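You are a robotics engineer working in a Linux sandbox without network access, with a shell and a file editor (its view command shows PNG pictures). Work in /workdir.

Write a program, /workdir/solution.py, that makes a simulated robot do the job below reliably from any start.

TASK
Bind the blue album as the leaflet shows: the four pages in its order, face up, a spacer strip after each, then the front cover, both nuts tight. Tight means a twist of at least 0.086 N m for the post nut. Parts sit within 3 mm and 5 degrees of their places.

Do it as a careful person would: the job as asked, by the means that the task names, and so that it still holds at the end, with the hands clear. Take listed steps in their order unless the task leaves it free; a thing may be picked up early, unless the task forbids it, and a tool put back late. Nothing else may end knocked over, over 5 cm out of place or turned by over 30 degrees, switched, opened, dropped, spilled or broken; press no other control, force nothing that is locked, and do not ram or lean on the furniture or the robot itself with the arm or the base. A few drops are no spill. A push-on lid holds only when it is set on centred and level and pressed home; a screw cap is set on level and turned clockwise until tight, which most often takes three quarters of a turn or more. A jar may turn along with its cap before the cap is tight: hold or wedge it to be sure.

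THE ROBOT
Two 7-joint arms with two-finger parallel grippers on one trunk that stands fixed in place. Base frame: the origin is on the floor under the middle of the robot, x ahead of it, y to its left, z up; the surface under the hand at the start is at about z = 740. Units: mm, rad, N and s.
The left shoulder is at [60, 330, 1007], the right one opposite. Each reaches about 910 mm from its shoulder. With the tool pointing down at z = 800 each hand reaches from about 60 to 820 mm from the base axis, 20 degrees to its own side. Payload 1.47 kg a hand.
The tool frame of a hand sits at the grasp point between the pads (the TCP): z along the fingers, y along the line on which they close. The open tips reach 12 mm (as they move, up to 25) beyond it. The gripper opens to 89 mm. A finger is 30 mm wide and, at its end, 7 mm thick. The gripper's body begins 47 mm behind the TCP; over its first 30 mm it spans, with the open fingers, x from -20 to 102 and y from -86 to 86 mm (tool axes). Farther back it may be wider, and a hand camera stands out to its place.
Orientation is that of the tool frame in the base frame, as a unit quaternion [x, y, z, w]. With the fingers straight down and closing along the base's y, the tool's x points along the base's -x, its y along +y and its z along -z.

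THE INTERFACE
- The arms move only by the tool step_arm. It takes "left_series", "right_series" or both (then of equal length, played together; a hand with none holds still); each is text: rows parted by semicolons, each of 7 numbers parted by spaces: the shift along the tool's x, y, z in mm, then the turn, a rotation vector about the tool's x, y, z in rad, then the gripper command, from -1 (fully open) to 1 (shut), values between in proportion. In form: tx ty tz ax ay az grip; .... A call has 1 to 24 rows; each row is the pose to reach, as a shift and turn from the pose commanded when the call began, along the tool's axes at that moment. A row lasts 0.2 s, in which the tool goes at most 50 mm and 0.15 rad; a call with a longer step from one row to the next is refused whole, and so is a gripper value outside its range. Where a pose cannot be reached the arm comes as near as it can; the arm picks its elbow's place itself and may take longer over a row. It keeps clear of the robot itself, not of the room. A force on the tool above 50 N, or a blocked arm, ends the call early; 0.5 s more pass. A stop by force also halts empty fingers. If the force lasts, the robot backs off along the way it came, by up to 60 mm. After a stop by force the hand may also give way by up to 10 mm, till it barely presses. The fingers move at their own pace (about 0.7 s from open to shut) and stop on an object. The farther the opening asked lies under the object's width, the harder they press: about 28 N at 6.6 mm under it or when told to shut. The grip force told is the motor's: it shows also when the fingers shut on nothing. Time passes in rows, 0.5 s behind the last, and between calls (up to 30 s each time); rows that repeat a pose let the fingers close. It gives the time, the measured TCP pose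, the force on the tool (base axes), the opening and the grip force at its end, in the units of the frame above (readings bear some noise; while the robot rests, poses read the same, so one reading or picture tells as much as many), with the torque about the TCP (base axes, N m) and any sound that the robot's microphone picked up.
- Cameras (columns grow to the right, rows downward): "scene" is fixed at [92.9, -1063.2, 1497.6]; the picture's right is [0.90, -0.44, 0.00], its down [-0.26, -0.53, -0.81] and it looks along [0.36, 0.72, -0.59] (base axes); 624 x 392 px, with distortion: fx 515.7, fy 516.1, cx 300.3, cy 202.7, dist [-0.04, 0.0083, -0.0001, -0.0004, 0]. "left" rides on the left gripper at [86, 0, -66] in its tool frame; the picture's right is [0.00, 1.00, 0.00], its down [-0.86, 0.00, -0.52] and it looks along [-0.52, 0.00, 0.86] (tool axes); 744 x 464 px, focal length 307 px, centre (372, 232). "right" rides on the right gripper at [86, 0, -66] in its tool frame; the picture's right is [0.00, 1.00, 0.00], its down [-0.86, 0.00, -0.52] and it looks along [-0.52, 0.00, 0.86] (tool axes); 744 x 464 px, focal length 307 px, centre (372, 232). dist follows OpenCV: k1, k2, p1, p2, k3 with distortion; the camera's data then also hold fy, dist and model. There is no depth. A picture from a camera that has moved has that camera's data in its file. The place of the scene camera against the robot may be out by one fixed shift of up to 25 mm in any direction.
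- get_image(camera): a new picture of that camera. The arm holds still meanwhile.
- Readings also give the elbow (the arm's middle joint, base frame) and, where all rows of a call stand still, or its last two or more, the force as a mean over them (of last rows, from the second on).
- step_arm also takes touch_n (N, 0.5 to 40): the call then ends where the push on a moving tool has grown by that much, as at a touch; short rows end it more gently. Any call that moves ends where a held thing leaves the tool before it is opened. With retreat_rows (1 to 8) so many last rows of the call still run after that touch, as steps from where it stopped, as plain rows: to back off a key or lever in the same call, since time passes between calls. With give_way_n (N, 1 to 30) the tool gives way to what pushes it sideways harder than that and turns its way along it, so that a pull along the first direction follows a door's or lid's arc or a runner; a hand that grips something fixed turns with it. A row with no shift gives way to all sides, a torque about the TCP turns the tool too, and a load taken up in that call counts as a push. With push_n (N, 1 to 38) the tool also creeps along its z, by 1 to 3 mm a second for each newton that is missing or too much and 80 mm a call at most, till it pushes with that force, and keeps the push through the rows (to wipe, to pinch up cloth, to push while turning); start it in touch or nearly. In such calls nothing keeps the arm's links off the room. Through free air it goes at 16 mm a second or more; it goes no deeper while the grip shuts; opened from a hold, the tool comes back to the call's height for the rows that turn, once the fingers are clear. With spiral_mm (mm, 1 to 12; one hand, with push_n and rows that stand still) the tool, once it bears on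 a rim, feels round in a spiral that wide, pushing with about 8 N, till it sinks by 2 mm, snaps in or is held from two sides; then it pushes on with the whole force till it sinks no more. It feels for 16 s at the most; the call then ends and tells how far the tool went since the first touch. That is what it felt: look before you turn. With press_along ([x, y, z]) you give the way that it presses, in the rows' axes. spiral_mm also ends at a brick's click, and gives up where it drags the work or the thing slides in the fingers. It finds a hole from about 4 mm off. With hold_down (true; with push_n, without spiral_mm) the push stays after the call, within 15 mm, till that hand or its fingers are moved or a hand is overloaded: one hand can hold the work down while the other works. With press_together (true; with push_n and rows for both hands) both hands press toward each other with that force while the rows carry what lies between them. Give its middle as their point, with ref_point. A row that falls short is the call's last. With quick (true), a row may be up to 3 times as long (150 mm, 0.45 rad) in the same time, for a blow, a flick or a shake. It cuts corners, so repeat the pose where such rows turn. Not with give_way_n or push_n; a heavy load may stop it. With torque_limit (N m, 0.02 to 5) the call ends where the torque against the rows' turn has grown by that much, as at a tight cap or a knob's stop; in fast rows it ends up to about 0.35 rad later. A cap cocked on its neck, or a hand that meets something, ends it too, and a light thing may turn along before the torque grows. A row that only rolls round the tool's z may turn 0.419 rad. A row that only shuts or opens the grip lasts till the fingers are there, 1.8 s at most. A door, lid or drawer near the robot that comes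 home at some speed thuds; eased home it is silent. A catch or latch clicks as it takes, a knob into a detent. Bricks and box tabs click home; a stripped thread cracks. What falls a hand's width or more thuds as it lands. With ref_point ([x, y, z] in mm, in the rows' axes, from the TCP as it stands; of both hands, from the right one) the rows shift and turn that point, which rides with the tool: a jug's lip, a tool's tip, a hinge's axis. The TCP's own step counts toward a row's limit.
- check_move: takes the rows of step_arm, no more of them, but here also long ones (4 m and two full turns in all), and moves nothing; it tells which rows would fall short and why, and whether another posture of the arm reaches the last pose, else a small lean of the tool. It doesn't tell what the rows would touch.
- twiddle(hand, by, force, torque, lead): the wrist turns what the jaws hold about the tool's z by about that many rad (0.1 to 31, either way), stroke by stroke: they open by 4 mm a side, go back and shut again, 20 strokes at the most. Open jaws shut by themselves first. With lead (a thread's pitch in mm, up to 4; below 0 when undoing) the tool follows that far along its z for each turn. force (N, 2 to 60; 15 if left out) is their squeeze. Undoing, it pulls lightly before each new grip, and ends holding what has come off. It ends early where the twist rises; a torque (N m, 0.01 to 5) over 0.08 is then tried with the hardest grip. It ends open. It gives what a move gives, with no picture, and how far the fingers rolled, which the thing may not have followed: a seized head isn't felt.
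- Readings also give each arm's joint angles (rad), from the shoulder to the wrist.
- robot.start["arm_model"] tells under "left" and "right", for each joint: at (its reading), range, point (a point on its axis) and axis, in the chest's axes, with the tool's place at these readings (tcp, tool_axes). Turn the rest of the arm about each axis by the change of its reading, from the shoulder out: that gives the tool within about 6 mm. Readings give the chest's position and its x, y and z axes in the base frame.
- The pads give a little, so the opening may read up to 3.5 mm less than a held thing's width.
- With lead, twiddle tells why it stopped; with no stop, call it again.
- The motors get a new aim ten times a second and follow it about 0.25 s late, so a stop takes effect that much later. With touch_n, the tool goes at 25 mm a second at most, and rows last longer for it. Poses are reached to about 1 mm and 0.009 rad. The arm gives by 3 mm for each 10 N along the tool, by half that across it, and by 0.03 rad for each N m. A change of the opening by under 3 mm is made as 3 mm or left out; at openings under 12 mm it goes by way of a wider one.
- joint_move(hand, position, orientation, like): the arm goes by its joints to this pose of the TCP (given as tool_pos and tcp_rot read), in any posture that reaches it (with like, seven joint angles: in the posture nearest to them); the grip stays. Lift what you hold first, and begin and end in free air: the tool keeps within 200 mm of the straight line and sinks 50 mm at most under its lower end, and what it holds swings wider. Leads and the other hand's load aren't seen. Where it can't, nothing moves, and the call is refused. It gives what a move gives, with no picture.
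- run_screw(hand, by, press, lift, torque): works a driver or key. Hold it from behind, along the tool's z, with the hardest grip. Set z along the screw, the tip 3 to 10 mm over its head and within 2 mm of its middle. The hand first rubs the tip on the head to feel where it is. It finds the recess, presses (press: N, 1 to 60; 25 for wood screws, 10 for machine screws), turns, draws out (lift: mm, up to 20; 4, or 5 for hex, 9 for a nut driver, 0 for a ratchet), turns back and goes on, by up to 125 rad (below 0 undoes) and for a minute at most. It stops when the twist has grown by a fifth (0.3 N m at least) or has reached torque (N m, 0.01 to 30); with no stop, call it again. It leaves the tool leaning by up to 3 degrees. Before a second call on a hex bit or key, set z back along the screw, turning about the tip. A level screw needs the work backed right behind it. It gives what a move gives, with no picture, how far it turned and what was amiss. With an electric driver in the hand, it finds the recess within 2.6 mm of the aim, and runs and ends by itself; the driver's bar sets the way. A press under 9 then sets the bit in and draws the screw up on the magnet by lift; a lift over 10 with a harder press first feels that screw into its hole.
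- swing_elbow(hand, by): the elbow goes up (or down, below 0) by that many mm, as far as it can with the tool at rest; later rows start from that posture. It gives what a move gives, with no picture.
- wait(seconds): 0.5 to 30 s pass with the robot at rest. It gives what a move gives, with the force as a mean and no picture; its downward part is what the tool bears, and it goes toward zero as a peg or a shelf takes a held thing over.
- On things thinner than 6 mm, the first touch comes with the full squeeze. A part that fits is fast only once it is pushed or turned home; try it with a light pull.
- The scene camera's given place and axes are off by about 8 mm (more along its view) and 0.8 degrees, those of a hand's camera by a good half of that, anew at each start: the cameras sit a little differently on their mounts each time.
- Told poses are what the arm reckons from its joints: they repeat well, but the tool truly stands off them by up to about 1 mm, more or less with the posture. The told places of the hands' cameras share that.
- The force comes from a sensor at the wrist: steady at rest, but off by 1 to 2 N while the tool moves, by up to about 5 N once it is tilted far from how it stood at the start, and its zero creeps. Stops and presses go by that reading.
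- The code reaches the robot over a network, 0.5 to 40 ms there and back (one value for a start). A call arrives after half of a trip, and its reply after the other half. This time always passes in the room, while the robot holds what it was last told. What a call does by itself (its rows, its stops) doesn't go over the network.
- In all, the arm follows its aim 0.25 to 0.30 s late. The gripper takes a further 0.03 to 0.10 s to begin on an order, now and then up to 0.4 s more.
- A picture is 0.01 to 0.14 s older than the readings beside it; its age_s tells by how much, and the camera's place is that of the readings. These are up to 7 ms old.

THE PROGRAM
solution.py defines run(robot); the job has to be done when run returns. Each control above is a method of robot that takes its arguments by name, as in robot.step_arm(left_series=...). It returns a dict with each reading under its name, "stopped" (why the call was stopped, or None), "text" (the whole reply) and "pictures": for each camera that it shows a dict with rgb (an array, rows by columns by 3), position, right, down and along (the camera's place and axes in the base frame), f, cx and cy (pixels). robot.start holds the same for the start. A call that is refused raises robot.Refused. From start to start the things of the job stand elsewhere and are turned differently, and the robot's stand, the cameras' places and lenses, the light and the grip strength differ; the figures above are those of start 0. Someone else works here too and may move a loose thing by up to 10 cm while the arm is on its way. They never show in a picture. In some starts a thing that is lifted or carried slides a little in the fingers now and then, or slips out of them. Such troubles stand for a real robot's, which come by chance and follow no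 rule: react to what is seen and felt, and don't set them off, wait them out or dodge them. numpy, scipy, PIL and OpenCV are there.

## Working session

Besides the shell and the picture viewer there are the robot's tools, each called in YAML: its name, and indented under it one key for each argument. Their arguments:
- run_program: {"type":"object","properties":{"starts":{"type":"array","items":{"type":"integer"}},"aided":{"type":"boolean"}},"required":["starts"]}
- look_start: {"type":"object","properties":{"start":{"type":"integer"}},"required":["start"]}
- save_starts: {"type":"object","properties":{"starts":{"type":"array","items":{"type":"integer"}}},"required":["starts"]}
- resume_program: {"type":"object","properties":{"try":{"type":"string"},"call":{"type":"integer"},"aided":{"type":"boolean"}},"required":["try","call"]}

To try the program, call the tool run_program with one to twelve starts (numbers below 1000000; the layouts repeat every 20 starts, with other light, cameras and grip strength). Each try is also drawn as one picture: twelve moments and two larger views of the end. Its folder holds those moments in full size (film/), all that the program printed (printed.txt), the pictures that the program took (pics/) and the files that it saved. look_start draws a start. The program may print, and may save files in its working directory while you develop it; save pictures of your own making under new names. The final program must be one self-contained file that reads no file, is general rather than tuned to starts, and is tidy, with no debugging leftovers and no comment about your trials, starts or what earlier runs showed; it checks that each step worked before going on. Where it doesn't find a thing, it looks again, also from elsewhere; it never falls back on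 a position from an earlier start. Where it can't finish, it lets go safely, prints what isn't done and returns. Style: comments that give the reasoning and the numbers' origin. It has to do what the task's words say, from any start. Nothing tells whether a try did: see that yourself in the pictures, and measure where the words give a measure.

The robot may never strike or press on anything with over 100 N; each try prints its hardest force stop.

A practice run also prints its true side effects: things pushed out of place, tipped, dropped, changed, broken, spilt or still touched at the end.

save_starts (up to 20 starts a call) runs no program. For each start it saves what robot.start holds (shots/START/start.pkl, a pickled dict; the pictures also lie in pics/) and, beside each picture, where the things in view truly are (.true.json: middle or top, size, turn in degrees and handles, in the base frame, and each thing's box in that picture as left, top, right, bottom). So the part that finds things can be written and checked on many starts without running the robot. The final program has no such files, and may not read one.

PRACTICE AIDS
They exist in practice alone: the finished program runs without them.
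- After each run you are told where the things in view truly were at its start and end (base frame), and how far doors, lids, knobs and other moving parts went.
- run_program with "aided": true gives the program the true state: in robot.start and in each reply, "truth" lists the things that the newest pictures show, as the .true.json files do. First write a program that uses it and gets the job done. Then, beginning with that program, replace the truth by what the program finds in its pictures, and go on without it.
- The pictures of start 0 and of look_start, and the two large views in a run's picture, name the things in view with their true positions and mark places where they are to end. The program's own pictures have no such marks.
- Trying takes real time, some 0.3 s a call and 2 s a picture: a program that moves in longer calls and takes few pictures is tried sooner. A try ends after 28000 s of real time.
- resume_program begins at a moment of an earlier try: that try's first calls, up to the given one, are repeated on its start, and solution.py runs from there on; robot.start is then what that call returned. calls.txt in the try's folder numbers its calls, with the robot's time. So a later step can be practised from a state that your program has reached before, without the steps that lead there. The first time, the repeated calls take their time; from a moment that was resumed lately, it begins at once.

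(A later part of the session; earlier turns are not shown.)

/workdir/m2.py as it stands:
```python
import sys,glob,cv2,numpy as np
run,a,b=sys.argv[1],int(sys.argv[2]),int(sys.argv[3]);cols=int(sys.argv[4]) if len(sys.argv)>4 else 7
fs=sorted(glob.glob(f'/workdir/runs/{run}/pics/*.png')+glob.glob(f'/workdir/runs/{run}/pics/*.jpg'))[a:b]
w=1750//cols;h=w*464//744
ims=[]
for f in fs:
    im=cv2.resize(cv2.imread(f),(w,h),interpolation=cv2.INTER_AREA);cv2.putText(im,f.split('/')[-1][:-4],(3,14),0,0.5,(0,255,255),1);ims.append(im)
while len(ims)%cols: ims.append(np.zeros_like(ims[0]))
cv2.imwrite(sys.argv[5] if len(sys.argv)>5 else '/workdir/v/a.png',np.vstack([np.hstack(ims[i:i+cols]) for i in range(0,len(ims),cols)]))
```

run_program:
  starts: [134,135,136,137,138,139,140,141,143,147,150,151]
  aided: false

```text
start 134: the program ran to its end; ended at 931 s after 387 calls; force stops 0; side effects: none; picture: runs/043_start134/film.png
truly, at the start (base frame, mm): pink page middle [335.0, -114.0, 755.0], turned -88.0 degrees; spacer strip middle [335.0, -245.0, 753.0], turned -87.0 degrees; yellow page middle [490.0, 316.0, 755.0], turned -93.0 degrees; spacer strip middle [366.0, 458.0, 753.0], turned 52.0 degrees; black page middle [490.0, -114.0, 755.0], turned -92.0 degrees; spacer strip middle [491.0, -262.0, 753.0], turned -121.0 degrees; teal page middle [335.0, 316.0, 755.0], turned -87.0 degrees; spacer strip middle [483.0, 452.0, 753.0], turned -136.0 degrees; front cover middle [322.0, 100.0, 755.0], turned -92.0 degrees; post nut middle [398.0, -13.0, 757.0], turned -90.0 degrees; post nut middle [398.0, 213.0, 757.0], turned -90.0 degrees; back cover middle [485.0, 100.0, 781.0], turned -90.0 degrees; grey project board middle [410.0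, 100.0, 747.0], turned -90.0 degrees; album leaflet middle [738.0, 189.0, 873.0], turned -81.0 degrees; napkin middle [680.0, 661.0, 767.0], its own corners [[578.0, 767.0, 785.0], [617.0, 630.0, 740.0], [772.0, 566.0, 748.0], [831.0, 647.0, 755.0]], 23% lying open
truly, at the end (base frame, mm): pink page middle [485.0, 102.0, 759.0], turned -90.0 degrees; spacer strip middle [485.0, 169.0, 760.0], turned -90.0 degrees; yellow page middle [486.0, 101.0, 771.0], turned -90.0 degrees; spacer strip middle [485.0, 168.0, 784.0], turned -90.0 degrees; black page middle [485.0, 101.0, 783.0], turned -90.0 degrees; spacer strip middle [485.0, 168.0, 772.0], turned -90.0 degrees; teal page middle [486.0, 101.0, 795.0], turned -90.0 degrees; spacer strip middle [485.0, 169.0, 796.0], turned 90.0 degrees; front cover middle [485.0, 100.0, 807.0], turned -90.0 degrees; post nut middle [517.0, 168.0, 813.0], turned -118.0 degrees; post nut middle [453.0, 168.0, 813.0], turned -130.0 degrees; grey project board middle [410.0, 100.0, 747.0], turned -90.0 degrees; back cover middle [485.0, 100.0, 781.0], turned -90.0 degrees; album leaflet middle [738.0, 189.0, 873.0], turned -81.0 degrees
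The album is bound and both nuts are tight.

start 135: the program ran to its end; ended at 868 s after 365 calls; force stops 0; side effects: none; picture: runs/043_start135/film.png
truly, at the start (base frame, mm): pink page middle [385.0, -164.0, 755.0], turned -88.0 degrees; spacer strip middle [417.0, -302.0, 753.0], turned 66.0 degrees; yellow page middle [540.0, 266.0, 755.0], turned -93.0 degrees; spacer strip middle [385.0, 395.0, 753.0], turned -92.0 degrees; black page middle [540.0, -164.0, 755.0], turned -92.0 degrees; spacer strip middle [540.0, -295.0, 753.0], turned -93.0 degrees; teal page middle [385.0, 266.0, 755.0], turned -87.0 degrees; spacer strip middle [540.0, 395.0, 753.0], turned -88.0 degrees; front cover middle [372.0, 50.0, 755.0], turned -92.0 degrees; post nut middle [448.0, -63.0, 757.0], turned -90.0 degrees; post nut middle [448.0, 163.0, 757.0], turned -90.0 degrees; grey project board middle [460.0, 50.0, 747.0], turned -90.0 degrees; back cover middle [535.0, 50.0, 781.0], turned -90.0 degrees; album leaflet middle [780.0, 45.0, 873.0], turned -97.0 degrees; napkin middle [730.0, 611.0, 767.0], its own corners [[629.0, 717.0, 785.0], [667.0, 580.0, 740.0], [822.0, 516.0, 748.0], [881.0, 597.0, 755.0]], 23% lying open
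truly, at the end (base frame, mm): pink page middle [534.0, 50.0, 759.0], turned -90.0 degrees; yellow page middle [534.0, 51.0, 771.0], turned -90.0 degrees; black page middle [534.0, 51.0, 783.0], turned -90.0 degrees; teal page middle [534.0, 51.0, 795.0], turned -90.0 degrees; front cover middle [534.0, 50.0, 807.0], turned -90.0 degrees; post nut middle [567.0, 118.0, 813.0], turned -112.0 degrees; post nut middle [503.0, 118.0, 813.0], turned -118.0 degrees; grey project board middle [460.0, 50.0, 747.0], turned -90.0 degrees; back cover middle [535.0, 50.0, 781.0], turned -90.0 degrees
The album is bound and both nuts are tight.

start 136: the program ran to its end; ended at 854 s after 359 calls; force stops 0; side effects: none; picture: runs/043_start136/film.png
truly, at the start (base frame, mm): pink page middle [385.0, -214.0, 755.0], turned -88.0 degrees; spacer strip middle [385.0, -345.0, 753.0], turned -87.0 degrees; yellow page middle [540.0, 216.0, 755.0], turned -93.0 degrees; spacer strip middle [385.0, 345.0, 753.0], turned -92.0 degrees; black page middle [540.0, -214.0, 755.0], turned -92.0 degrees; spacer strip middle [540.0, -345.0, 753.0], turned -93.0 degrees; teal page middle [385.0, 216.0, 755.0], turned -87.0 degrees; spacer strip middle [540.0, 345.0, 753.0], turned -88.0 degrees; front cover middle [372.0, 0.0, 755.0], turned -92.0 degrees; post nut middle [448.0, -113.0, 757.0], turned -90.0 degrees; post nut middle [448.0, 113.0, 757.0], turned -90.0 degrees; grey project board middle [460.0, 0.0, 747.0], turned -90.0 degrees; back cover middle [535.0, 0.0, 781.0], turned -90.0 degrees
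truly, at the end (base frame, mm): pink page middle [535.0, 1.0, 759.0], turned -90.0 degrees; yellow page middle [535.0, 1.0, 771.0], turned -90.0 degrees; black page middle [536.0, 1.0, 783.0], turned -90.0 degrees; teal page middle [535.0, 1.0, 795.0], turned -90.0 degrees; front cover middle [535.0, 1.0, 807.0], turned -90.0 degrees; post nut middle [567.0, 68.0, 813.0], turned -120.0 degrees; post nut middle [503.0, 68.0, 813.0], turned -114.0 degrees; grey project board middle [460.0, 0.0, 747.0], turned -90.0 degrees; back cover middle [535.0, 0.0, 781.0], turned -90.0 degrees; napkin middle [730.0, 561.0, 767.0], its own corners [[629.0, 667.0, 785.0], [667.0, 530.0, 740.0], [822.0, 466.0, 748.0], [881.0, 547.0, 755.0]], 23% lying open
The album is bound and both nuts are tight.

start 137: the program ran to its end; ended at 860 s after 364 calls; force stops 0; side effects: none; picture: runs/043_start137/film.png
truly, at the start (base frame, mm): pink page middle [385.0, -214.0, 755.0], turned -88.0 degrees; spacer strip middle [402.0, -335.0, 753.0], turned 77.0 degrees; yellow page middle [556.0, 231.0, 755.0], turned -36.0 degrees; spacer strip middle [385.0, 345.0, 753.0], turned -92.0 degrees; black page middle [540.0, -214.0, 755.0], turned -92.0 degrees; spacer strip middle [540.0, -345.0, 753.0], turned -93.0 degrees; teal page middle [385.0, 216.0, 755.0], turned -87.0 degrees; spacer strip middle [540.0, 345.0, 753.0], turned -88.0 degrees; front cover middle [372.0, 0.0, 755.0], turned -92.0 degrees; post nut middle [448.0, -113.0, 757.0], turned -90.0 degrees; post nut middle [448.0, 113.0, 757.0], turned -90.0 degrees; grey project board middle [460.0, 0.0, 747.0], turned -90.0 degrees; back cover middle [535.0, 0.0, 781.0], turned -90.0 degrees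; album leaflet middle [809.0, 77.0, 873.0], turned -86.0 degrees
truly, at the end (base frame, mm): pink page middle [535.0, 1.0, 759.0], turned -89.0 degrees; yellow page middle [535.0, 1.0, 771.0], turned -89.0 degrees; black page middle [536.0, 1.0, 783.0], turned -89.0 degrees; teal page middle [535.0, 1.0, 795.0], turned -89.0 degrees; front cover middle [536.0, 0.0, 807.0], turned -89.0 degrees; post nut middle [567.0, 69.0, 813.0], turned -122.0 degrees; post nut middle [503.0, 68.0, 813.0], turned -126.0 degrees; grey project board middle [460.0, 0.0, 747.0], turned -90.0 degrees; back cover middle [535.0, 0.0, 781.0], turned -90.0 degrees; napkin middle [730.0, 561.0, 767.0], its own corners [[629.0, 667.0, 785.0], [667.0, 530.0, 740.0], [822.0, 466.0, 748.0], [881.0, 547.0, 755.0]], 23% lying open
The album is bound and both nuts are tight.

start 138: the program ran to its end; ended at 1262 s after 528 calls; force stops 0; side effects: none; picture: runs/043_start138/film.png
truly, at the start (base frame, mm): pink page middle [330.0, -182.0, 755.0], turned 77.0 degrees; spacer strip middle [335.0, -295.0, 753.0], turned -87.0 degrees; yellow page middle [490.0, 266.0, 755.0], turned -93.0 degrees; spacer strip middle [335.0, 395.0, 753.0], turned -92.0 degrees; black page middle [490.0, -164.0, 755.0], turned -92.0 degrees; spacer strip middle [488.0, -309.0, 753.0], turned 179.0 degrees; teal page middle [335.0, 266.0, 755.0], turned -87.0 degrees; spacer strip middle [492.0, 413.0, 753.0], turned -171.0 degrees; front cover middle [322.0, 50.0, 755.0], turned -92.0 degrees; post nut middle [398.0, -63.0, 757.0], turned -90.0 degrees; post nut middle [398.0, 163.0, 757.0], turned -90.0 degrees; back cover middle [485.0, 50.0, 781.0], turned -90.0 degrees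; grey project board middle [410.0, 50.0, 747.0], turned -90.0 degrees; album leaflet middle [715.0, -57.0, 873.0], turned -83.0 degrees
truly, at the end (base frame, mm): pink page middle [485.0, 51.0, 759.0], turned -89.0 degrees; yellow page middle [484.0, 52.0, 771.0], turned -90.0 degrees; black page middle [484.0, 52.0, 783.0], turned -90.0 degrees; teal page middle [485.0, 51.0, 795.0], turned -89.0 degrees; front cover middle [484.0, 50.0, 807.0], turned -90.0 degrees; post nut middle [516.0, 118.0, 813.0], turned -118.0 degrees; post nut middle [452.0, 118.0, 813.0], turned -133.0 degrees; grey project board middle [410.0, 50.0, 747.0], turned -90.0 degrees; back cover middle [485.0, 50.0, 781.0], turned -90.0 degrees; napkin middle [681.0, 611.0, 767.0], its own corners [[579.0, 717.0, 785.0], [617.0, 580.0, 740.0], [772.0, 515.0, 748.0], [831.0, 596.0, 755.0]], 23% lying open
The album is bound and both nuts are tight.

start 139: the program ran to its end; ended at 979 s after 414 calls; force stops 0; side effects: none; picture: runs/043_start139/film.png
truly, at the start (base frame, mm): pink page middle [435.0, -214.0, 755.0], turned -88.0 degrees; spacer strip middle [435.0, -345.0, 753.0], turned -87.0 degrees; yellow page middle [590.0, 216.0, 755.0], turned -93.0 degrees; spacer strip middle [435.0, 345.0, 753.0], turned -92.0 degrees; black page middle [590.0, -214.0, 755.0], turned -92.0 degrees; spacer strip middle [590.0, -345.0, 753.0], turned -93.0 degrees; teal page middle [435.0, 216.0, 755.0], turned -87.0 degrees; spacer strip middle [590.0, 345.0, 753.0], turned -88.0 degrees; front cover middle [422.0, 0.0, 755.0], turned -92.0 degrees; post nut middle [498.0, -113.0, 757.0], turned -90.0 degrees; post nut middle [498.0, 113.0, 757.0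], turned -90.0 degrees; grey project board middle [510.0, 0.0, 747.0], turned -90.0 degrees; back cover middle [585.0, 0.0, 781.0], turned -90.0 degrees
truly, at the end (base frame, mm): pink page middle [585.0, 0.0, 759.0], turned -90.0 degrees; spacer strip middle [585.0, 68.0, 760.0], turned -90.0 degrees; yellow page middle [584.0, 1.0, 771.0], turned -90.0 degrees; black page middle [586.0, 1.0, 783.0], turned -90.0 degrees; spacer strip middle [585.0, 69.0, 772.0], turned -90.0 degrees; teal page middle [584.0, 1.0, 795.0], turned -90.0 degrees; front cover middle [585.0, 0.0, 807.0], turned -90.0 degrees; post nut middle [617.0, 68.0, 813.0], turned -145.0 degrees; post nut middle [553.0, 68.0, 813.0], turned -119.0 degrees; grey project board middle [510.0, 0.0, 747.0], turned -90.0 degrees
The album is bound and both nuts are tight.

start 140: the program ran to its end; ended at 1004 s after 440 calls; force stops 0; side effects: none; picture: runs/043_start140/film.png
truly, at the start (base frame, mm): pink page middle [435.0, -264.0, 755.0], turned -88.0 degrees; spacer strip middle [435.0, -395.0, 753.0], turned -87.0 degrees; yellow page middle [590.0, 166.0, 755.0], turned -93.0 degrees; spacer strip middle [435.0, 295.0, 753.0], turned -92.0 degrees; black page middle [590.0, -264.0, 755.0], turned -92.0 degrees; spacer strip middle [590.0, -395.0, 753.0], turned -93.0 degrees; teal page middle [435.0, 166.0, 755.0], turned -87.0 degrees; spacer strip middle [590.0, 295.0, 753.0], turned -88.0 degrees; front cover middle [422.0, -50.0, 755.0], turned -92.0 degrees; post nut middle [498.0, -163.0, 757.0], turned -90.0 degrees; post nut middle [498.0, 63.0, 757.0], turned -90.0 degrees; grey project board middle [510.0, -50.0, 747.0], turned -90.0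 degrees; back cover middle [585.0, -50.0, 781.0], turned -90.0 degrees; album leaflet middle [793.0, -128.0, 873.0], turned -92.0 degrees
truly, at the end (base frame, mm): pink page middle [585.0, -49.0, 759.0], turned -90.0 degrees; spacer strip middle [585.0, 18.0, 760.0], turned -90.0 degrees; yellow page middle [586.0, -48.0, 771.0], turned -90.0 degrees; spacer strip middle [585.0, 18.0, 784.0], turned -90.0 degrees; black page middle [585.0, -49.0, 783.0], turned -90.0 degrees; spacer strip middle [586.0, 19.0, 772.0], turned -90.0 degrees; teal page middle [586.0, -49.0, 795.0], turned -90.0 degrees; front cover middle [586.0, -49.0, 807.0], turned -89.0 degrees; post nut middle [617.0, 18.0, 813.0], turned -114.0 degrees; post nut middle [553.0, 18.0, 813.0], turned -123.0 degrees; grey project board middle [510.0, -50.0, 747.0], turned -90.0 degrees; back cover middle [585.0, -50.0, 781.0], turned -90.0 degrees
The album is bound and both nuts are tight.

start 141: the program ran to its end; ended at 877 s after 383 calls; force stops 0; side effects: none; picture: runs/043_start141/film.png
truly, at the start (base frame, mm): pink page middle [435.0, -264.0, 755.0], turned -88.0 degrees; spacer strip middle [435.0, -395.0, 753.0], turned -87.0 degrees; yellow page middle [590.0, 166.0, 755.0], turned -93.0 degrees; spacer strip middle [435.0, 295.0, 753.0], turned -92.0 degrees; black page middle [590.0, -264.0, 755.0], turned -92.0 degrees; spacer strip middle [590.0, -395.0, 753.0], turned -93.0 degrees; teal page middle [435.0, 166.0, 755.0], turned -87.0 degrees; spacer strip middle [590.0, 295.0, 753.0], turned -88.0 degrees; front cover middle [422.0, -50.0, 755.0], turned -92.0 degrees; post nut middle [498.0, -163.0, 757.0], turned -90.0 degrees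; post nut middle [498.0, 63.0, 757.0], turned -90.0 degrees; grey project board middle [510.0, -50.0, 747.0], turned -90.0 degrees; back cover middle [585.0, -50.0, 781.0], turned -90.0 degrees
truly, at the end (base frame, mm): pink page middle [585.0, -48.0, 759.0], turned -90.0 degrees; spacer strip middle [585.0, 19.0, 772.0], turned -90.0 degrees; yellow page middle [585.0, -48.0, 771.0], turned -90.0 degrees; spacer strip middle [586.0, 19.0, 784.0], turned -90.0 degrees; black page middle [586.0, -48.0, 783.0], turned -90.0 degrees; spacer strip middle [586.0, 19.0, 760.0], turned -90.0 degrees; teal page middle [586.0, -48.0, 795.0], turned -90.0 degrees; front cover middle [585.0, -49.0, 807.0], turned -91.0 degrees; post nut middle [617.0, 18.0, 813.0], turned -110.0 degrees; post nut middle [553.0, 18.0, 813.0], turned -107.0 degrees; grey project board middle [510.0, -50.0, 747.0], turned -90.0 degrees; back cover middle [585.0, -50.0, 781.0], turned -90.0 degrees
The album is bound and both nuts are tight.

start 143: the program ran to its end; ended at 909 s after 381 calls; force stops 0; side effects: none; picture: runs/043_start143/film.png
truly, at the start (base frame, mm): pink page middle [435.0, -264.0, 755.0], turned -88.0 degrees; spacer strip middle [435.0, -395.0, 753.0], turned -87.0 degrees; yellow page middle [590.0, 166.0, 755.0], turned -93.0 degrees; spacer strip middle [435.0, 295.0, 753.0], turned -92.0 degrees; black page middle [590.0, -264.0, 755.0], turned -92.0 degrees; spacer strip middle [590.0, -395.0, 753.0], turned -93.0 degrees; teal page middle [435.0, 166.0, 755.0], turned -87.0 degrees; spacer strip middle [590.0, 295.0, 753.0], turned -88.0 degrees; front cover middle [422.0, -50.0, 755.0], turned -92.0 degrees; post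 nut middle [498.0, -163.0, 757.0], turned -90.0 degrees; post nut middle [498.0, 63.0, 757.0], turned -90.0 degrees; grey project board middle [510.0, -50.0, 747.0], turned -90.0 degrees; back cover middle [585.0, -50.0, 781.0], turned -90.0 degrees
truly, at the end (base frame, mm): pink page middle [585.0, -48.0, 759.0], turned -90.0 degrees; spacer strip middle [585.0, 19.0, 760.0], turned -90.0 degrees; yellow page middle [586.0, -49.0, 771.0], turned -90.0 degrees; spacer strip middle [585.0, 18.0, 796.0], turned -90.0 degrees; black page middle [585.0, -49.0, 783.0], turned -90.0 degrees; spacer strip middle [585.0, 19.0, 784.0], turned -90.0 degrees; teal page middle [586.0, -49.0, 795.0], turned -90.0 degrees; spacer strip middle [585.0, 18.0, 772.0], turned -90.0 degrees; front cover middle [586.0, -49.0, 807.0], turned -90.0 degrees; post nut middle [553.0, 18.0, 813.0], turned -121.0 degrees; post nut middle [617.0, 19.0, 813.0], turned -119.0 degrees; grey project board middle [510.0, -50.0, 747.0], turned -90.0 degrees; back cover middle [585.0, -50.0, 781.0], turned -90.0 degrees
The album is bound and both nuts are tight.

start 147: the program ran to its end; ended at 917 s after 393 calls; force stops 0; side effects: none; picture: runs/043_start147/film.png
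truly, at the start (base frame, mm): pink page middle [335.0, -214.0, 755.0], turned -88.0 degrees; spacer strip middle [335.0, -345.0, 753.0], turned -87.0 degrees; yellow page middle [490.0, 216.0, 755.0], turned -93.0 degrees; spacer strip middle [335.0, 345.0, 753.0], turned -92.0 degrees; black page middle [490.0, -214.0, 755.0], turned -92.0 degrees; spacer strip middle [507.0, -343.0, 753.0], turned -72.0 degrees; teal page middle [335.0, 216.0, 755.0], turned -87.0 degrees; spacer strip middle [490.0, 345.0, 753.0], turned -88.0 degrees; front cover middle [322.0, 0.0, 755.0], turned -92.0 degrees; post nut middle [398.0, -113.0, 757.0], turned -90.0 degrees; post nut middle [398.0, 113.0, 757.0], turned -90.0 degrees; back cover middle [485.0, 0.0, 781.0], turned -90.0 degrees; grey project board middle [410.0, 0.0, 747.0], turned -90.0 degrees; album leaflet middle [737.0, -72.0, 873.0], turned -101.0 degrees
truly, at the end (base frame, mm): pink page middle [485.0, 0.0, 759.0], turned -90.0 degrees; yellow page middle [485.0, 1.0, 771.0], turned -91.0 degrees; black page middle [485.0, 0.0, 783.0], turned -90.0 degrees; teal page middle [485.0, 0.0, 795.0], turned -90.0 degrees; front cover middle [485.0, -1.0, 807.0], turned -90.0 degrees; post nut middle [517.0, 68.0, 813.0], turned -111.0 degrees; post nut middle [453.0, 68.0, 813.0], turned -113.0 degrees; napkin middle [680.0, 561.0, 767.0], its own corners [[579.0, 667.0, 785.0], [617.0, 530.0, 740.0], [772.0, 466.0, 748.0], [831.0, 547.0, 755.0]], 23% lying open; grey project board middle [410.0, 0.0, 747.0], turned -90.0 degrees; back cover middle [485.0, 0.0, 781.0], turned -90.0 degrees
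The album is bound and both nuts are tight.

start 150: the program ran to its end; ended at 890 s after 363 calls; force stops 0; side effects: none; picture: runs/043_start150/film.png
truly, at the start (base frame, mm): pink page middle [485.0, -214.0, 755.0], turned -88.0 degrees; spacer strip middle [476.0, -359.0, 753.0], turned 165.0 degrees; yellow page middle [640.0, 216.0, 755.0], turned -93.0 degrees; spacer strip middle [505.0, 345.0, 753.0], turned 97.0 degrees; black page middle [660.0, -229.0, 755.0], turned -142.0 degrees; spacer strip middle [640.0, -345.0, 753.0], turned -93.0 degrees; teal page middle [485.0, 216.0, 755.0], turned -87.0 degrees; spacer strip middle [640.0, 345.0, 753.0], turned -88.0 degrees; front cover middle [472.0, 0.0, 755.0], turned -92.0 degrees; post nut middle [548.0, -113.0, 757.0], turned -90.0 degrees; post nut middle [548.0, 113.0, 757.0], turned -90.0 degrees; grey project board middle [560.0, 0.0, 747.0], turned -90.0 degrees; back cover middle [635.0, 0.0, 781.0], turned -90.0 degrees
truly, at the end (base frame, mm): pink page middle [635.0, 2.0, 759.0], turned -90.0 degrees; spacer strip middle [635.0, 69.0, 772.0], turned -90.0 degrees; yellow page middle [635.0, 2.0, 771.0], turned -90.0 degrees; spacer strip middle [634.0, 69.0, 784.0], turned 90.0 degrees; black page middle [635.0, 2.0, 783.0], turned -90.0 degrees; spacer strip middle [635.0, 69.0, 760.0], turned -90.0 degrees; teal page middle [635.0, 2.0, 795.0], turned -90.0 degrees; spacer strip middle [635.0, 69.0, 796.0], turned -90.0 degrees; front cover middle [635.0, 1.0, 807.0], turned -90.0 degrees; post nut middle [666.0, 68.0, 813.0], turned -112.0 degrees; post nut middle [602.0, 68.0, 813.0], turned -131.0 degrees
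The album is bound and both nuts are tight.

start 151: the program ran to its end; ended at 1001 s after 431 calls; force stops 0; side effects: none; picture: runs/043_start151/film.png
truly, at the start (base frame, mm): pink page middle [435.0, -314.0, 755.0], turned -88.0 degrees; spacer strip middle [451.0, -454.0, 753.0], turned 54.0 degrees; yellow page middle [590.0, 116.0, 755.0], turned -93.0 degrees; spacer strip middle [465.0, 251.0, 753.0], turned -115.0 degrees; black page middle [590.0, -314.0, 755.0], turned -92.0 degrees; spacer strip middle [590.0, -445.0, 753.0], turned -93.0 degrees; teal page middle [435.0, 116.0, 755.0], turned -87.0 degrees; spacer strip middle [590.0, 245.0, 753.0], turned -88.0 degrees; front cover middle [422.0, -100.0, 755.0], turned -92.0 degrees; post nut middle [498.0, -213.0, 757.0], turned -90.0 degrees; post nut middle [498.0, 13.0, 757.0], turned -90.0 degrees; grey project board middle [510.0, -100.0, 747.0], turned -90.0 degrees; back cover middle [585.0, -100.0, 781.0], turned -90.0 degrees
truly, at the end (base frame, mm): pink page middle [584.0, -100.0, 759.0], turned -90.0 degrees; spacer strip middle [584.0, -31.0, 772.0], turned 90.0 degrees; yellow page middle [585.0, -98.0, 771.0], turned -90.0 degrees; spacer strip middle [585.0, -33.0, 784.0], turned 90.0 degrees; black page middle [584.0, -100.0, 783.0], turned -90.0 degrees; spacer strip middle [584.0, -32.0, 760.0], turned -90.0 degrees; teal page middle [584.0, -99.0, 795.0], turned -90.0 degrees; front cover middle [584.0, -100.0, 807.0], turned -90.0 degrees; post nut middle [617.0, -32.0, 813.0], turned -113.0 degrees; post nut middle [553.0, -32.0, 813.0], turned -122.0 degrees; grey project board middle [510.0, -100.0, 747.0], turned -90.0 degrees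; back cover middle [585.0, -100.0, 781.0], turned -90.0 degrees; napkin middle [781.0, 461.0, 767.0], its own corners [[679.0, 567.0, 785.0], [717.0, 430.0, 740.0], [872.0, 366.0, 748.0], [931.0, 447.0, 755.0]], 23% lying open
The album is bound and both nuts are tight.
```

```bash
cd /workdir && for d in runs/043_*; do echo $d $(grep -c get_image $d/calls.txt) $(cmp $d/solution.py solution.py && echo same); done; python3 m2.py 043_start138 20 140 8 v/a.png; python3 m2.py 043_start139 20 140 8 v/b.png;  python3 m2.py 043_start140 20 140 8 v/c.png; python3 m2.py 043_start151 20 140 8 v/d.png
```

```text
runs/043_start134 78 same
runs/043_start135 75 same
runs/043_start136 75 same
runs/043_start137 75 same
runs/043_start138 109 same
runs/043_start139 83 same
runs/043_start140 91 same
runs/043_start141 78 same
runs/043_start143 78 same
runs/043_start147 82 same
runs/043_start150 75 same
runs/043_start151 86 same
```

View /workdir/v/a.png

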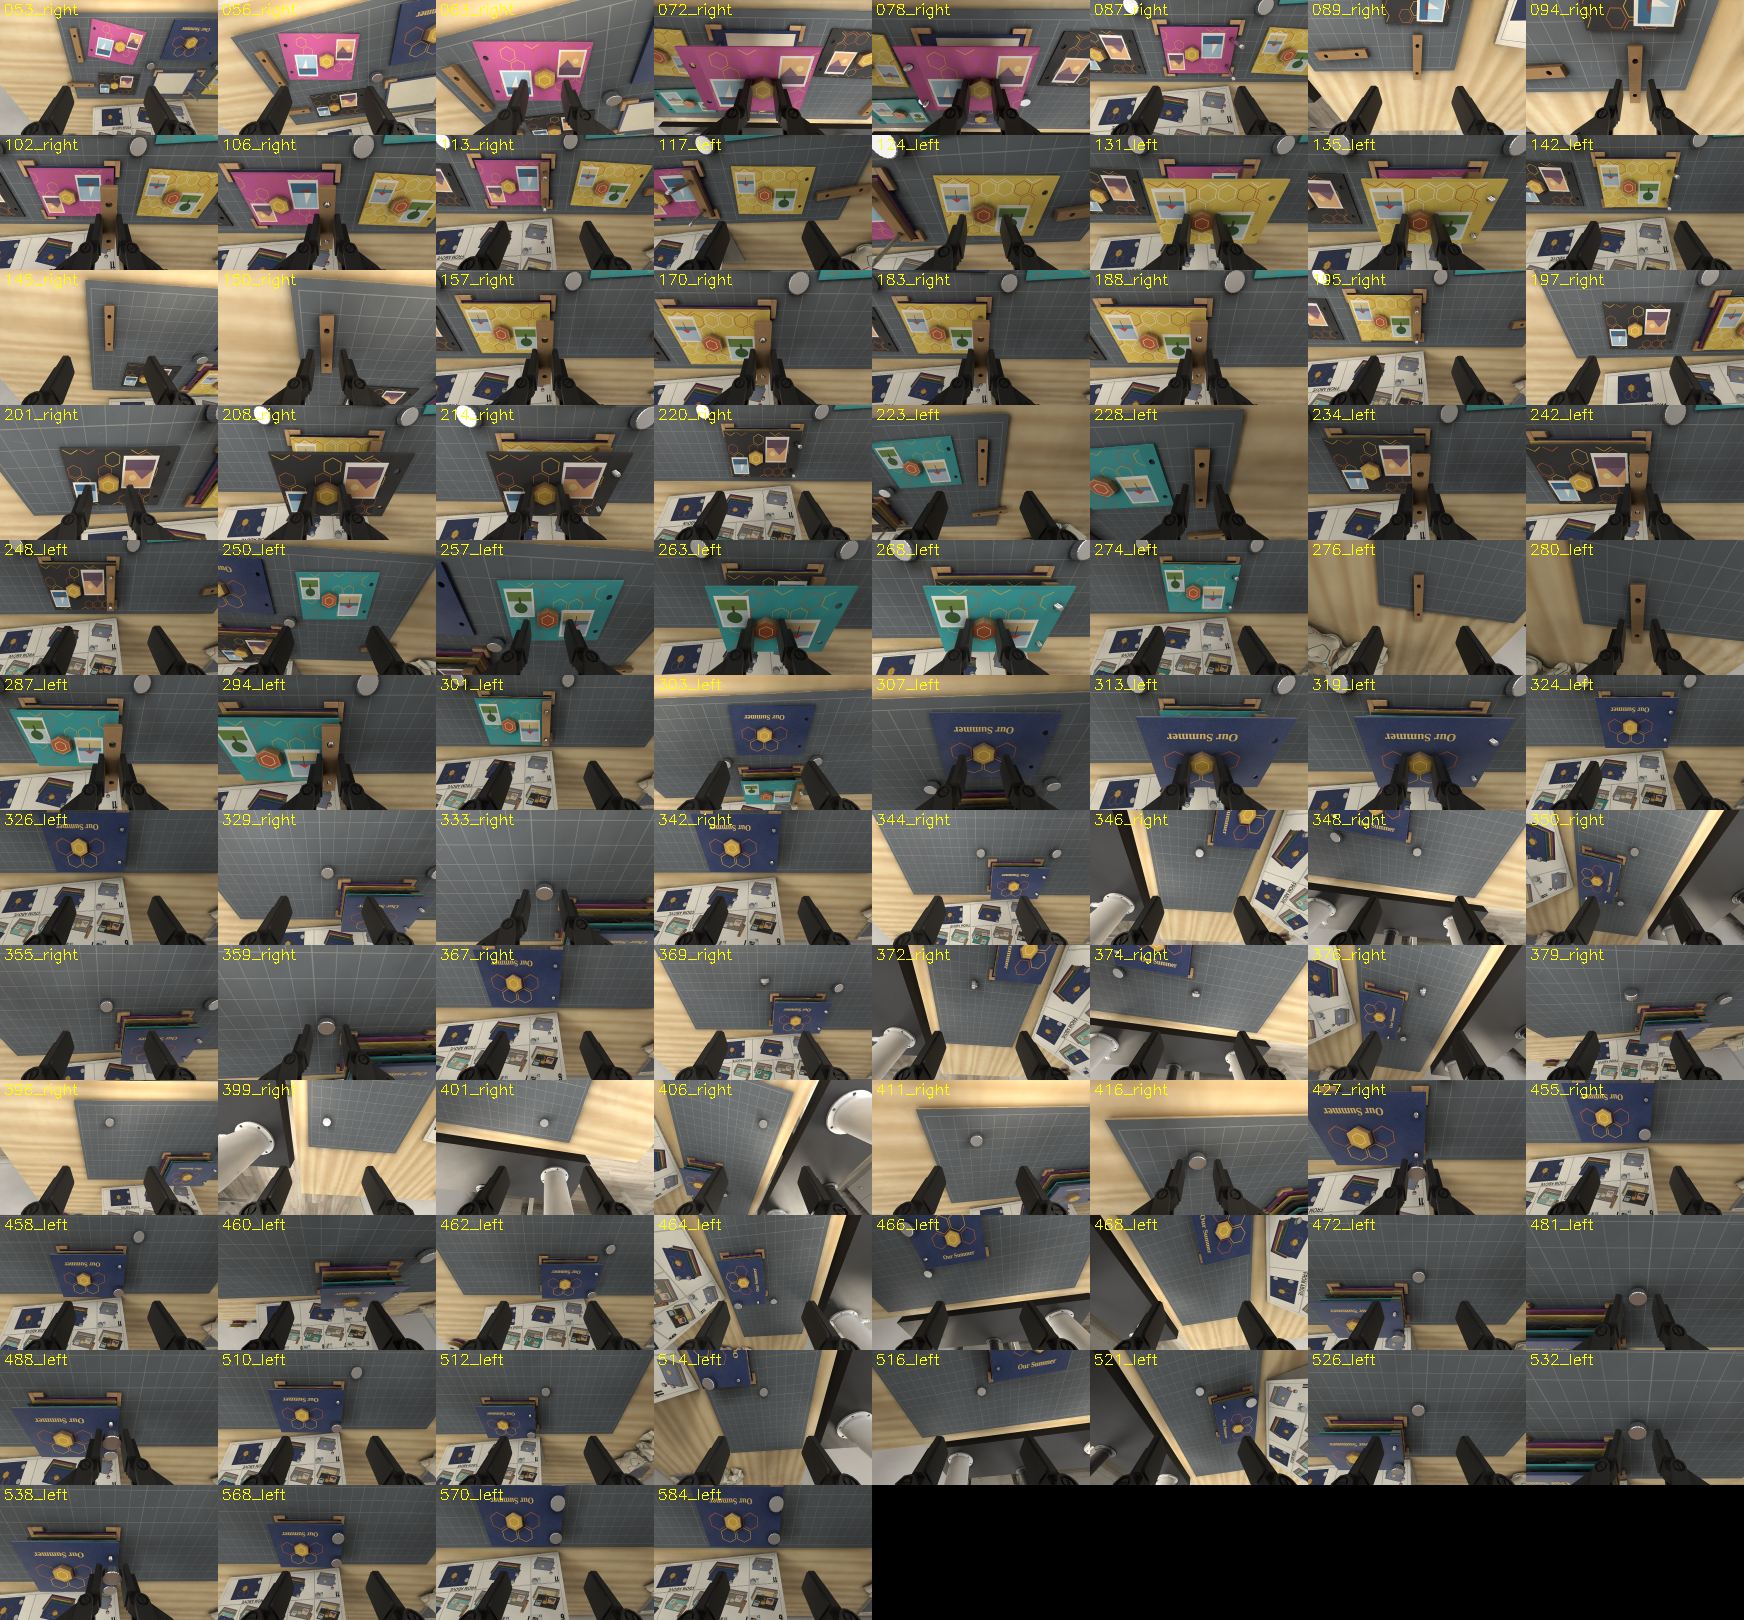

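View /workdir/v/b.png

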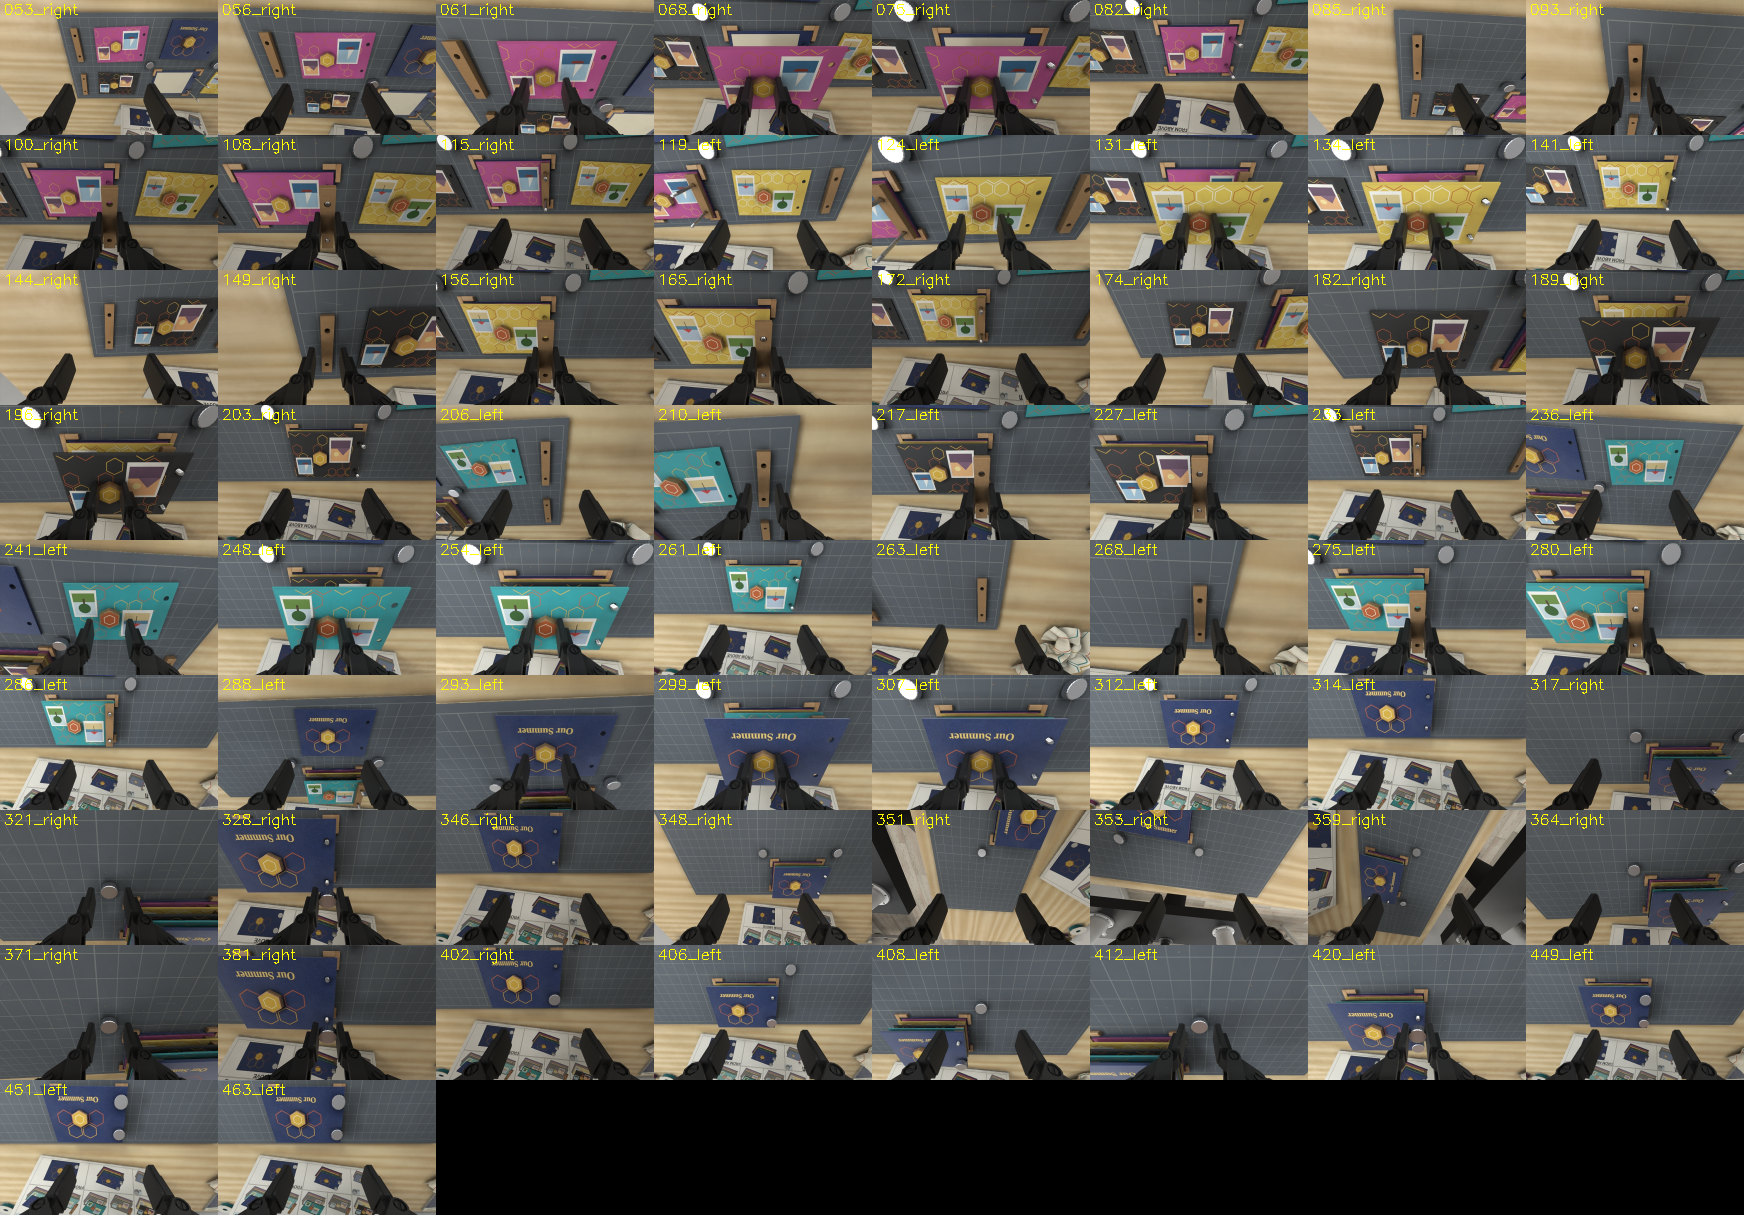

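View /workdir/v/c.png

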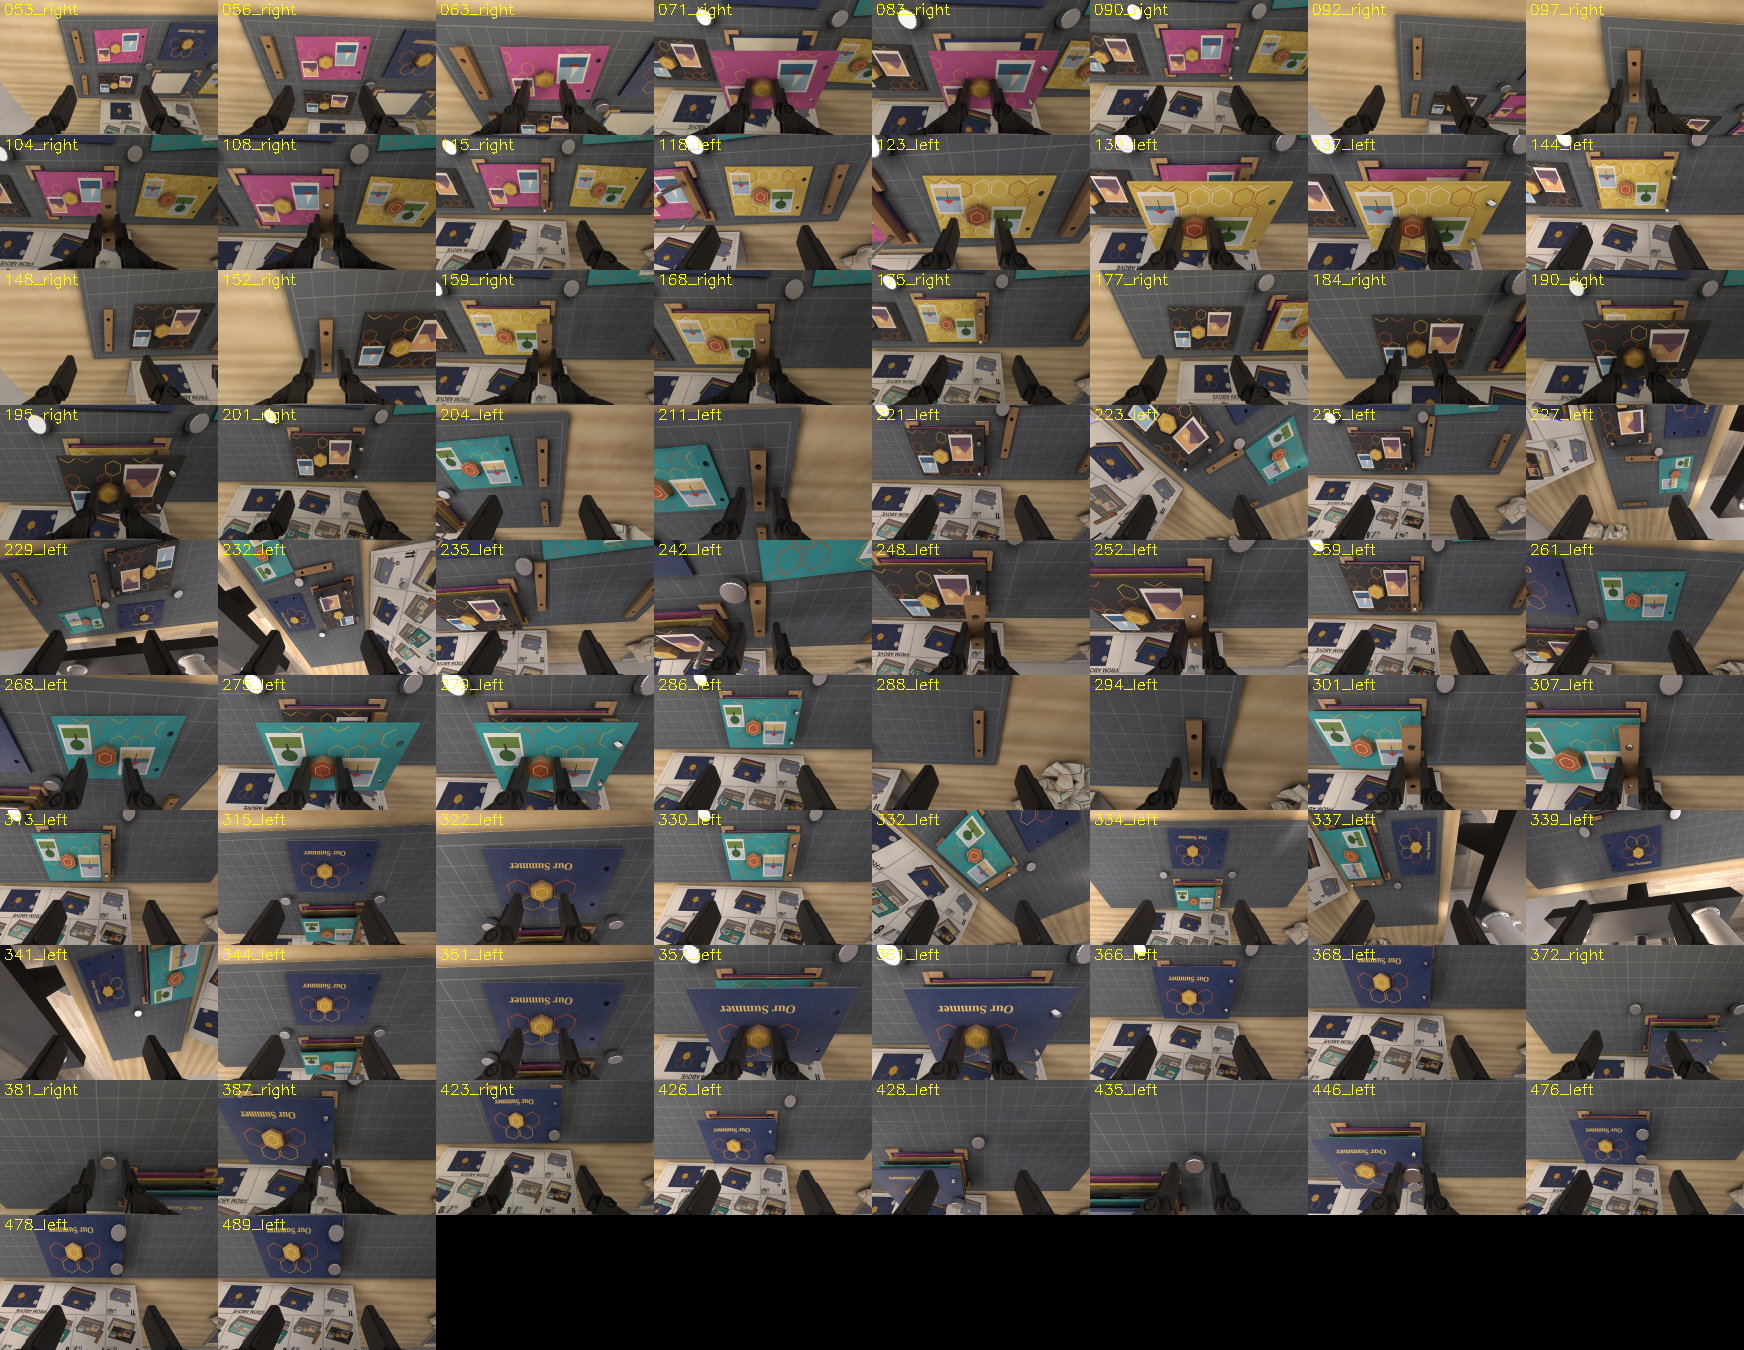

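View /workdir/v/d.png

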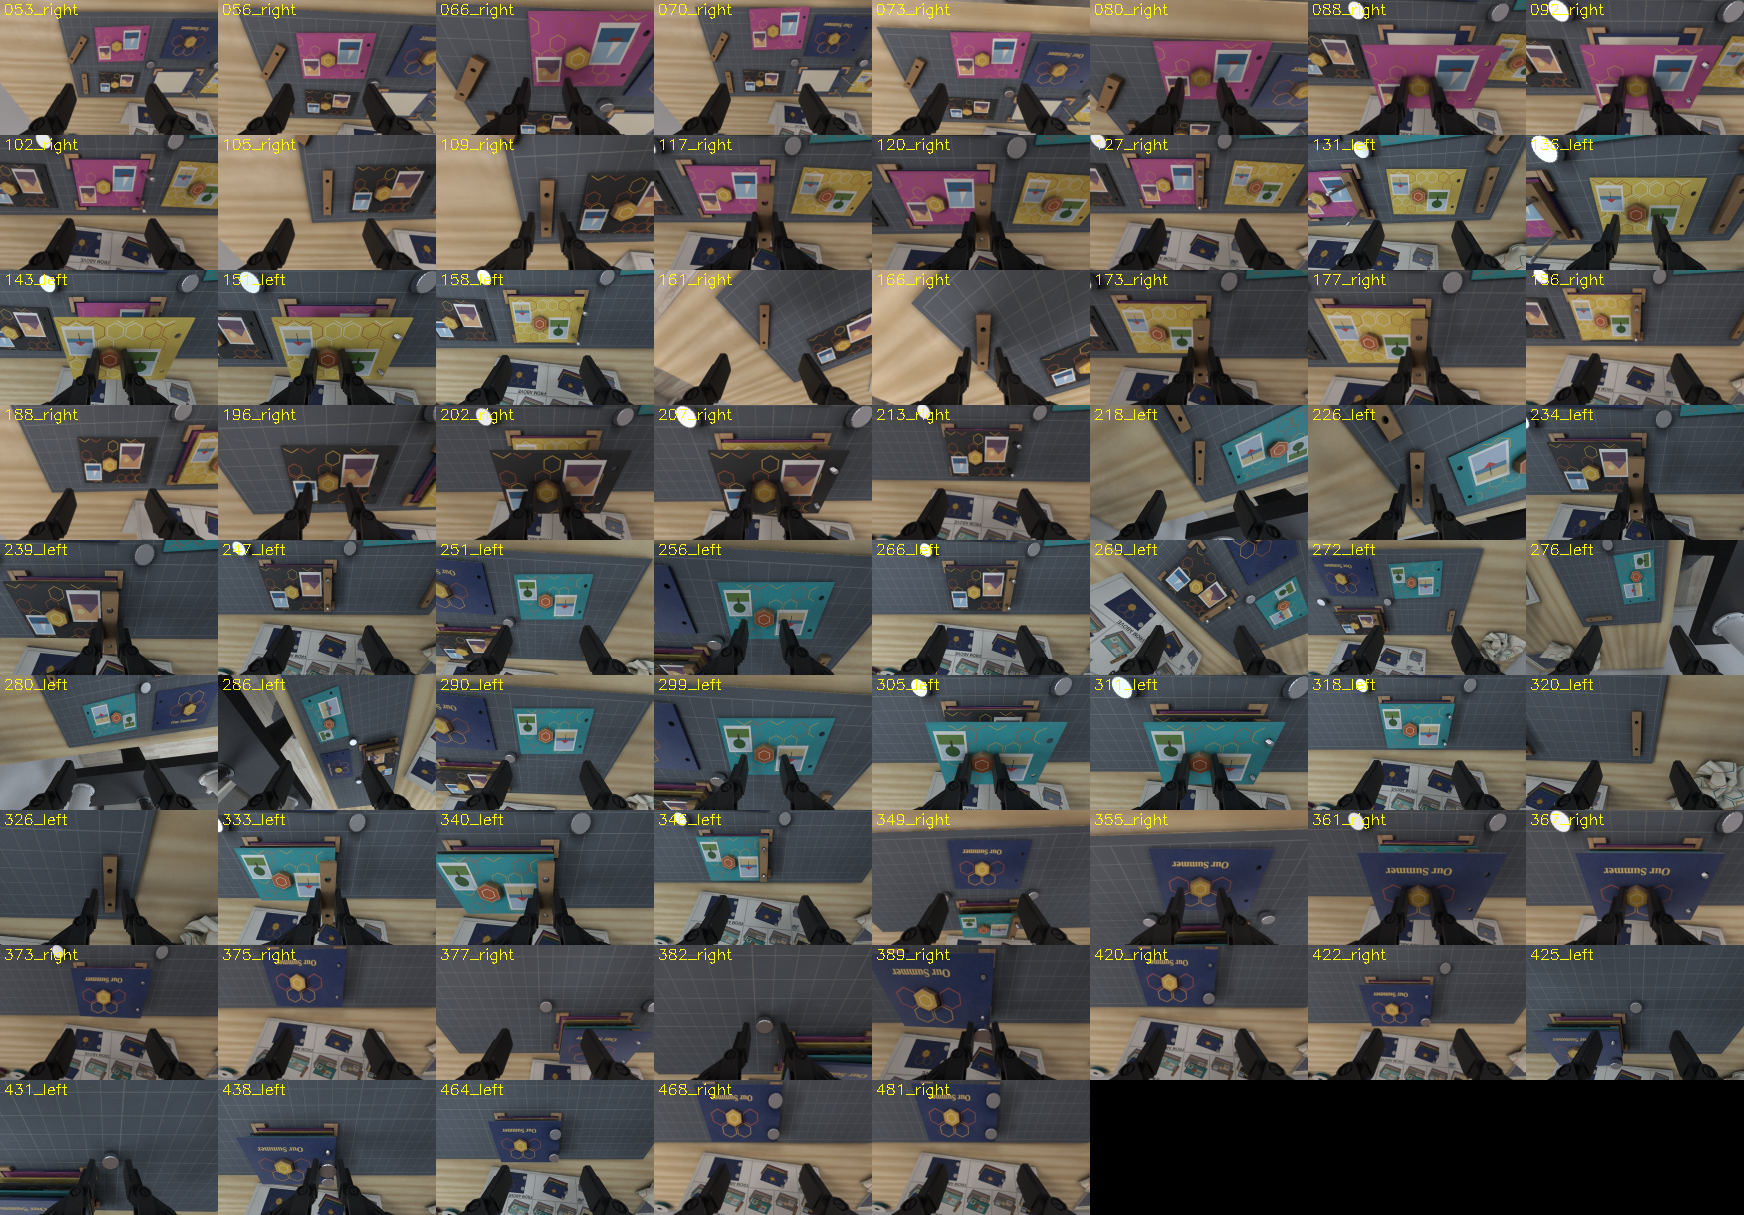

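```bash
cd /workdir && python3 m2.py 043_start147 20 140 11 v/a.png; for s in 134 141 143; do python3 m2.py 043_start$s 20 140 11 v/s$s.png; done; python3 -c "
import cv2,numpy as np
cv2.imwrite('v/b.png',np.vstack([cv2.copyMakeBorder(cv2.imread(f),0,12,0,0,0,value=(0,0,255)) for f in ('v/a.png','v/s134.png')]))
cv2.imwrite('v/c.png',np.vstack([cv2.copyMakeBorder(cv2.imread(f),0,12,0,0,0,value=(0,0,255)) for f in ('v/s141.png','v/s143.png')]))"; cmp solution.py final_043.py && echo final in place
```

```text
final in place
```

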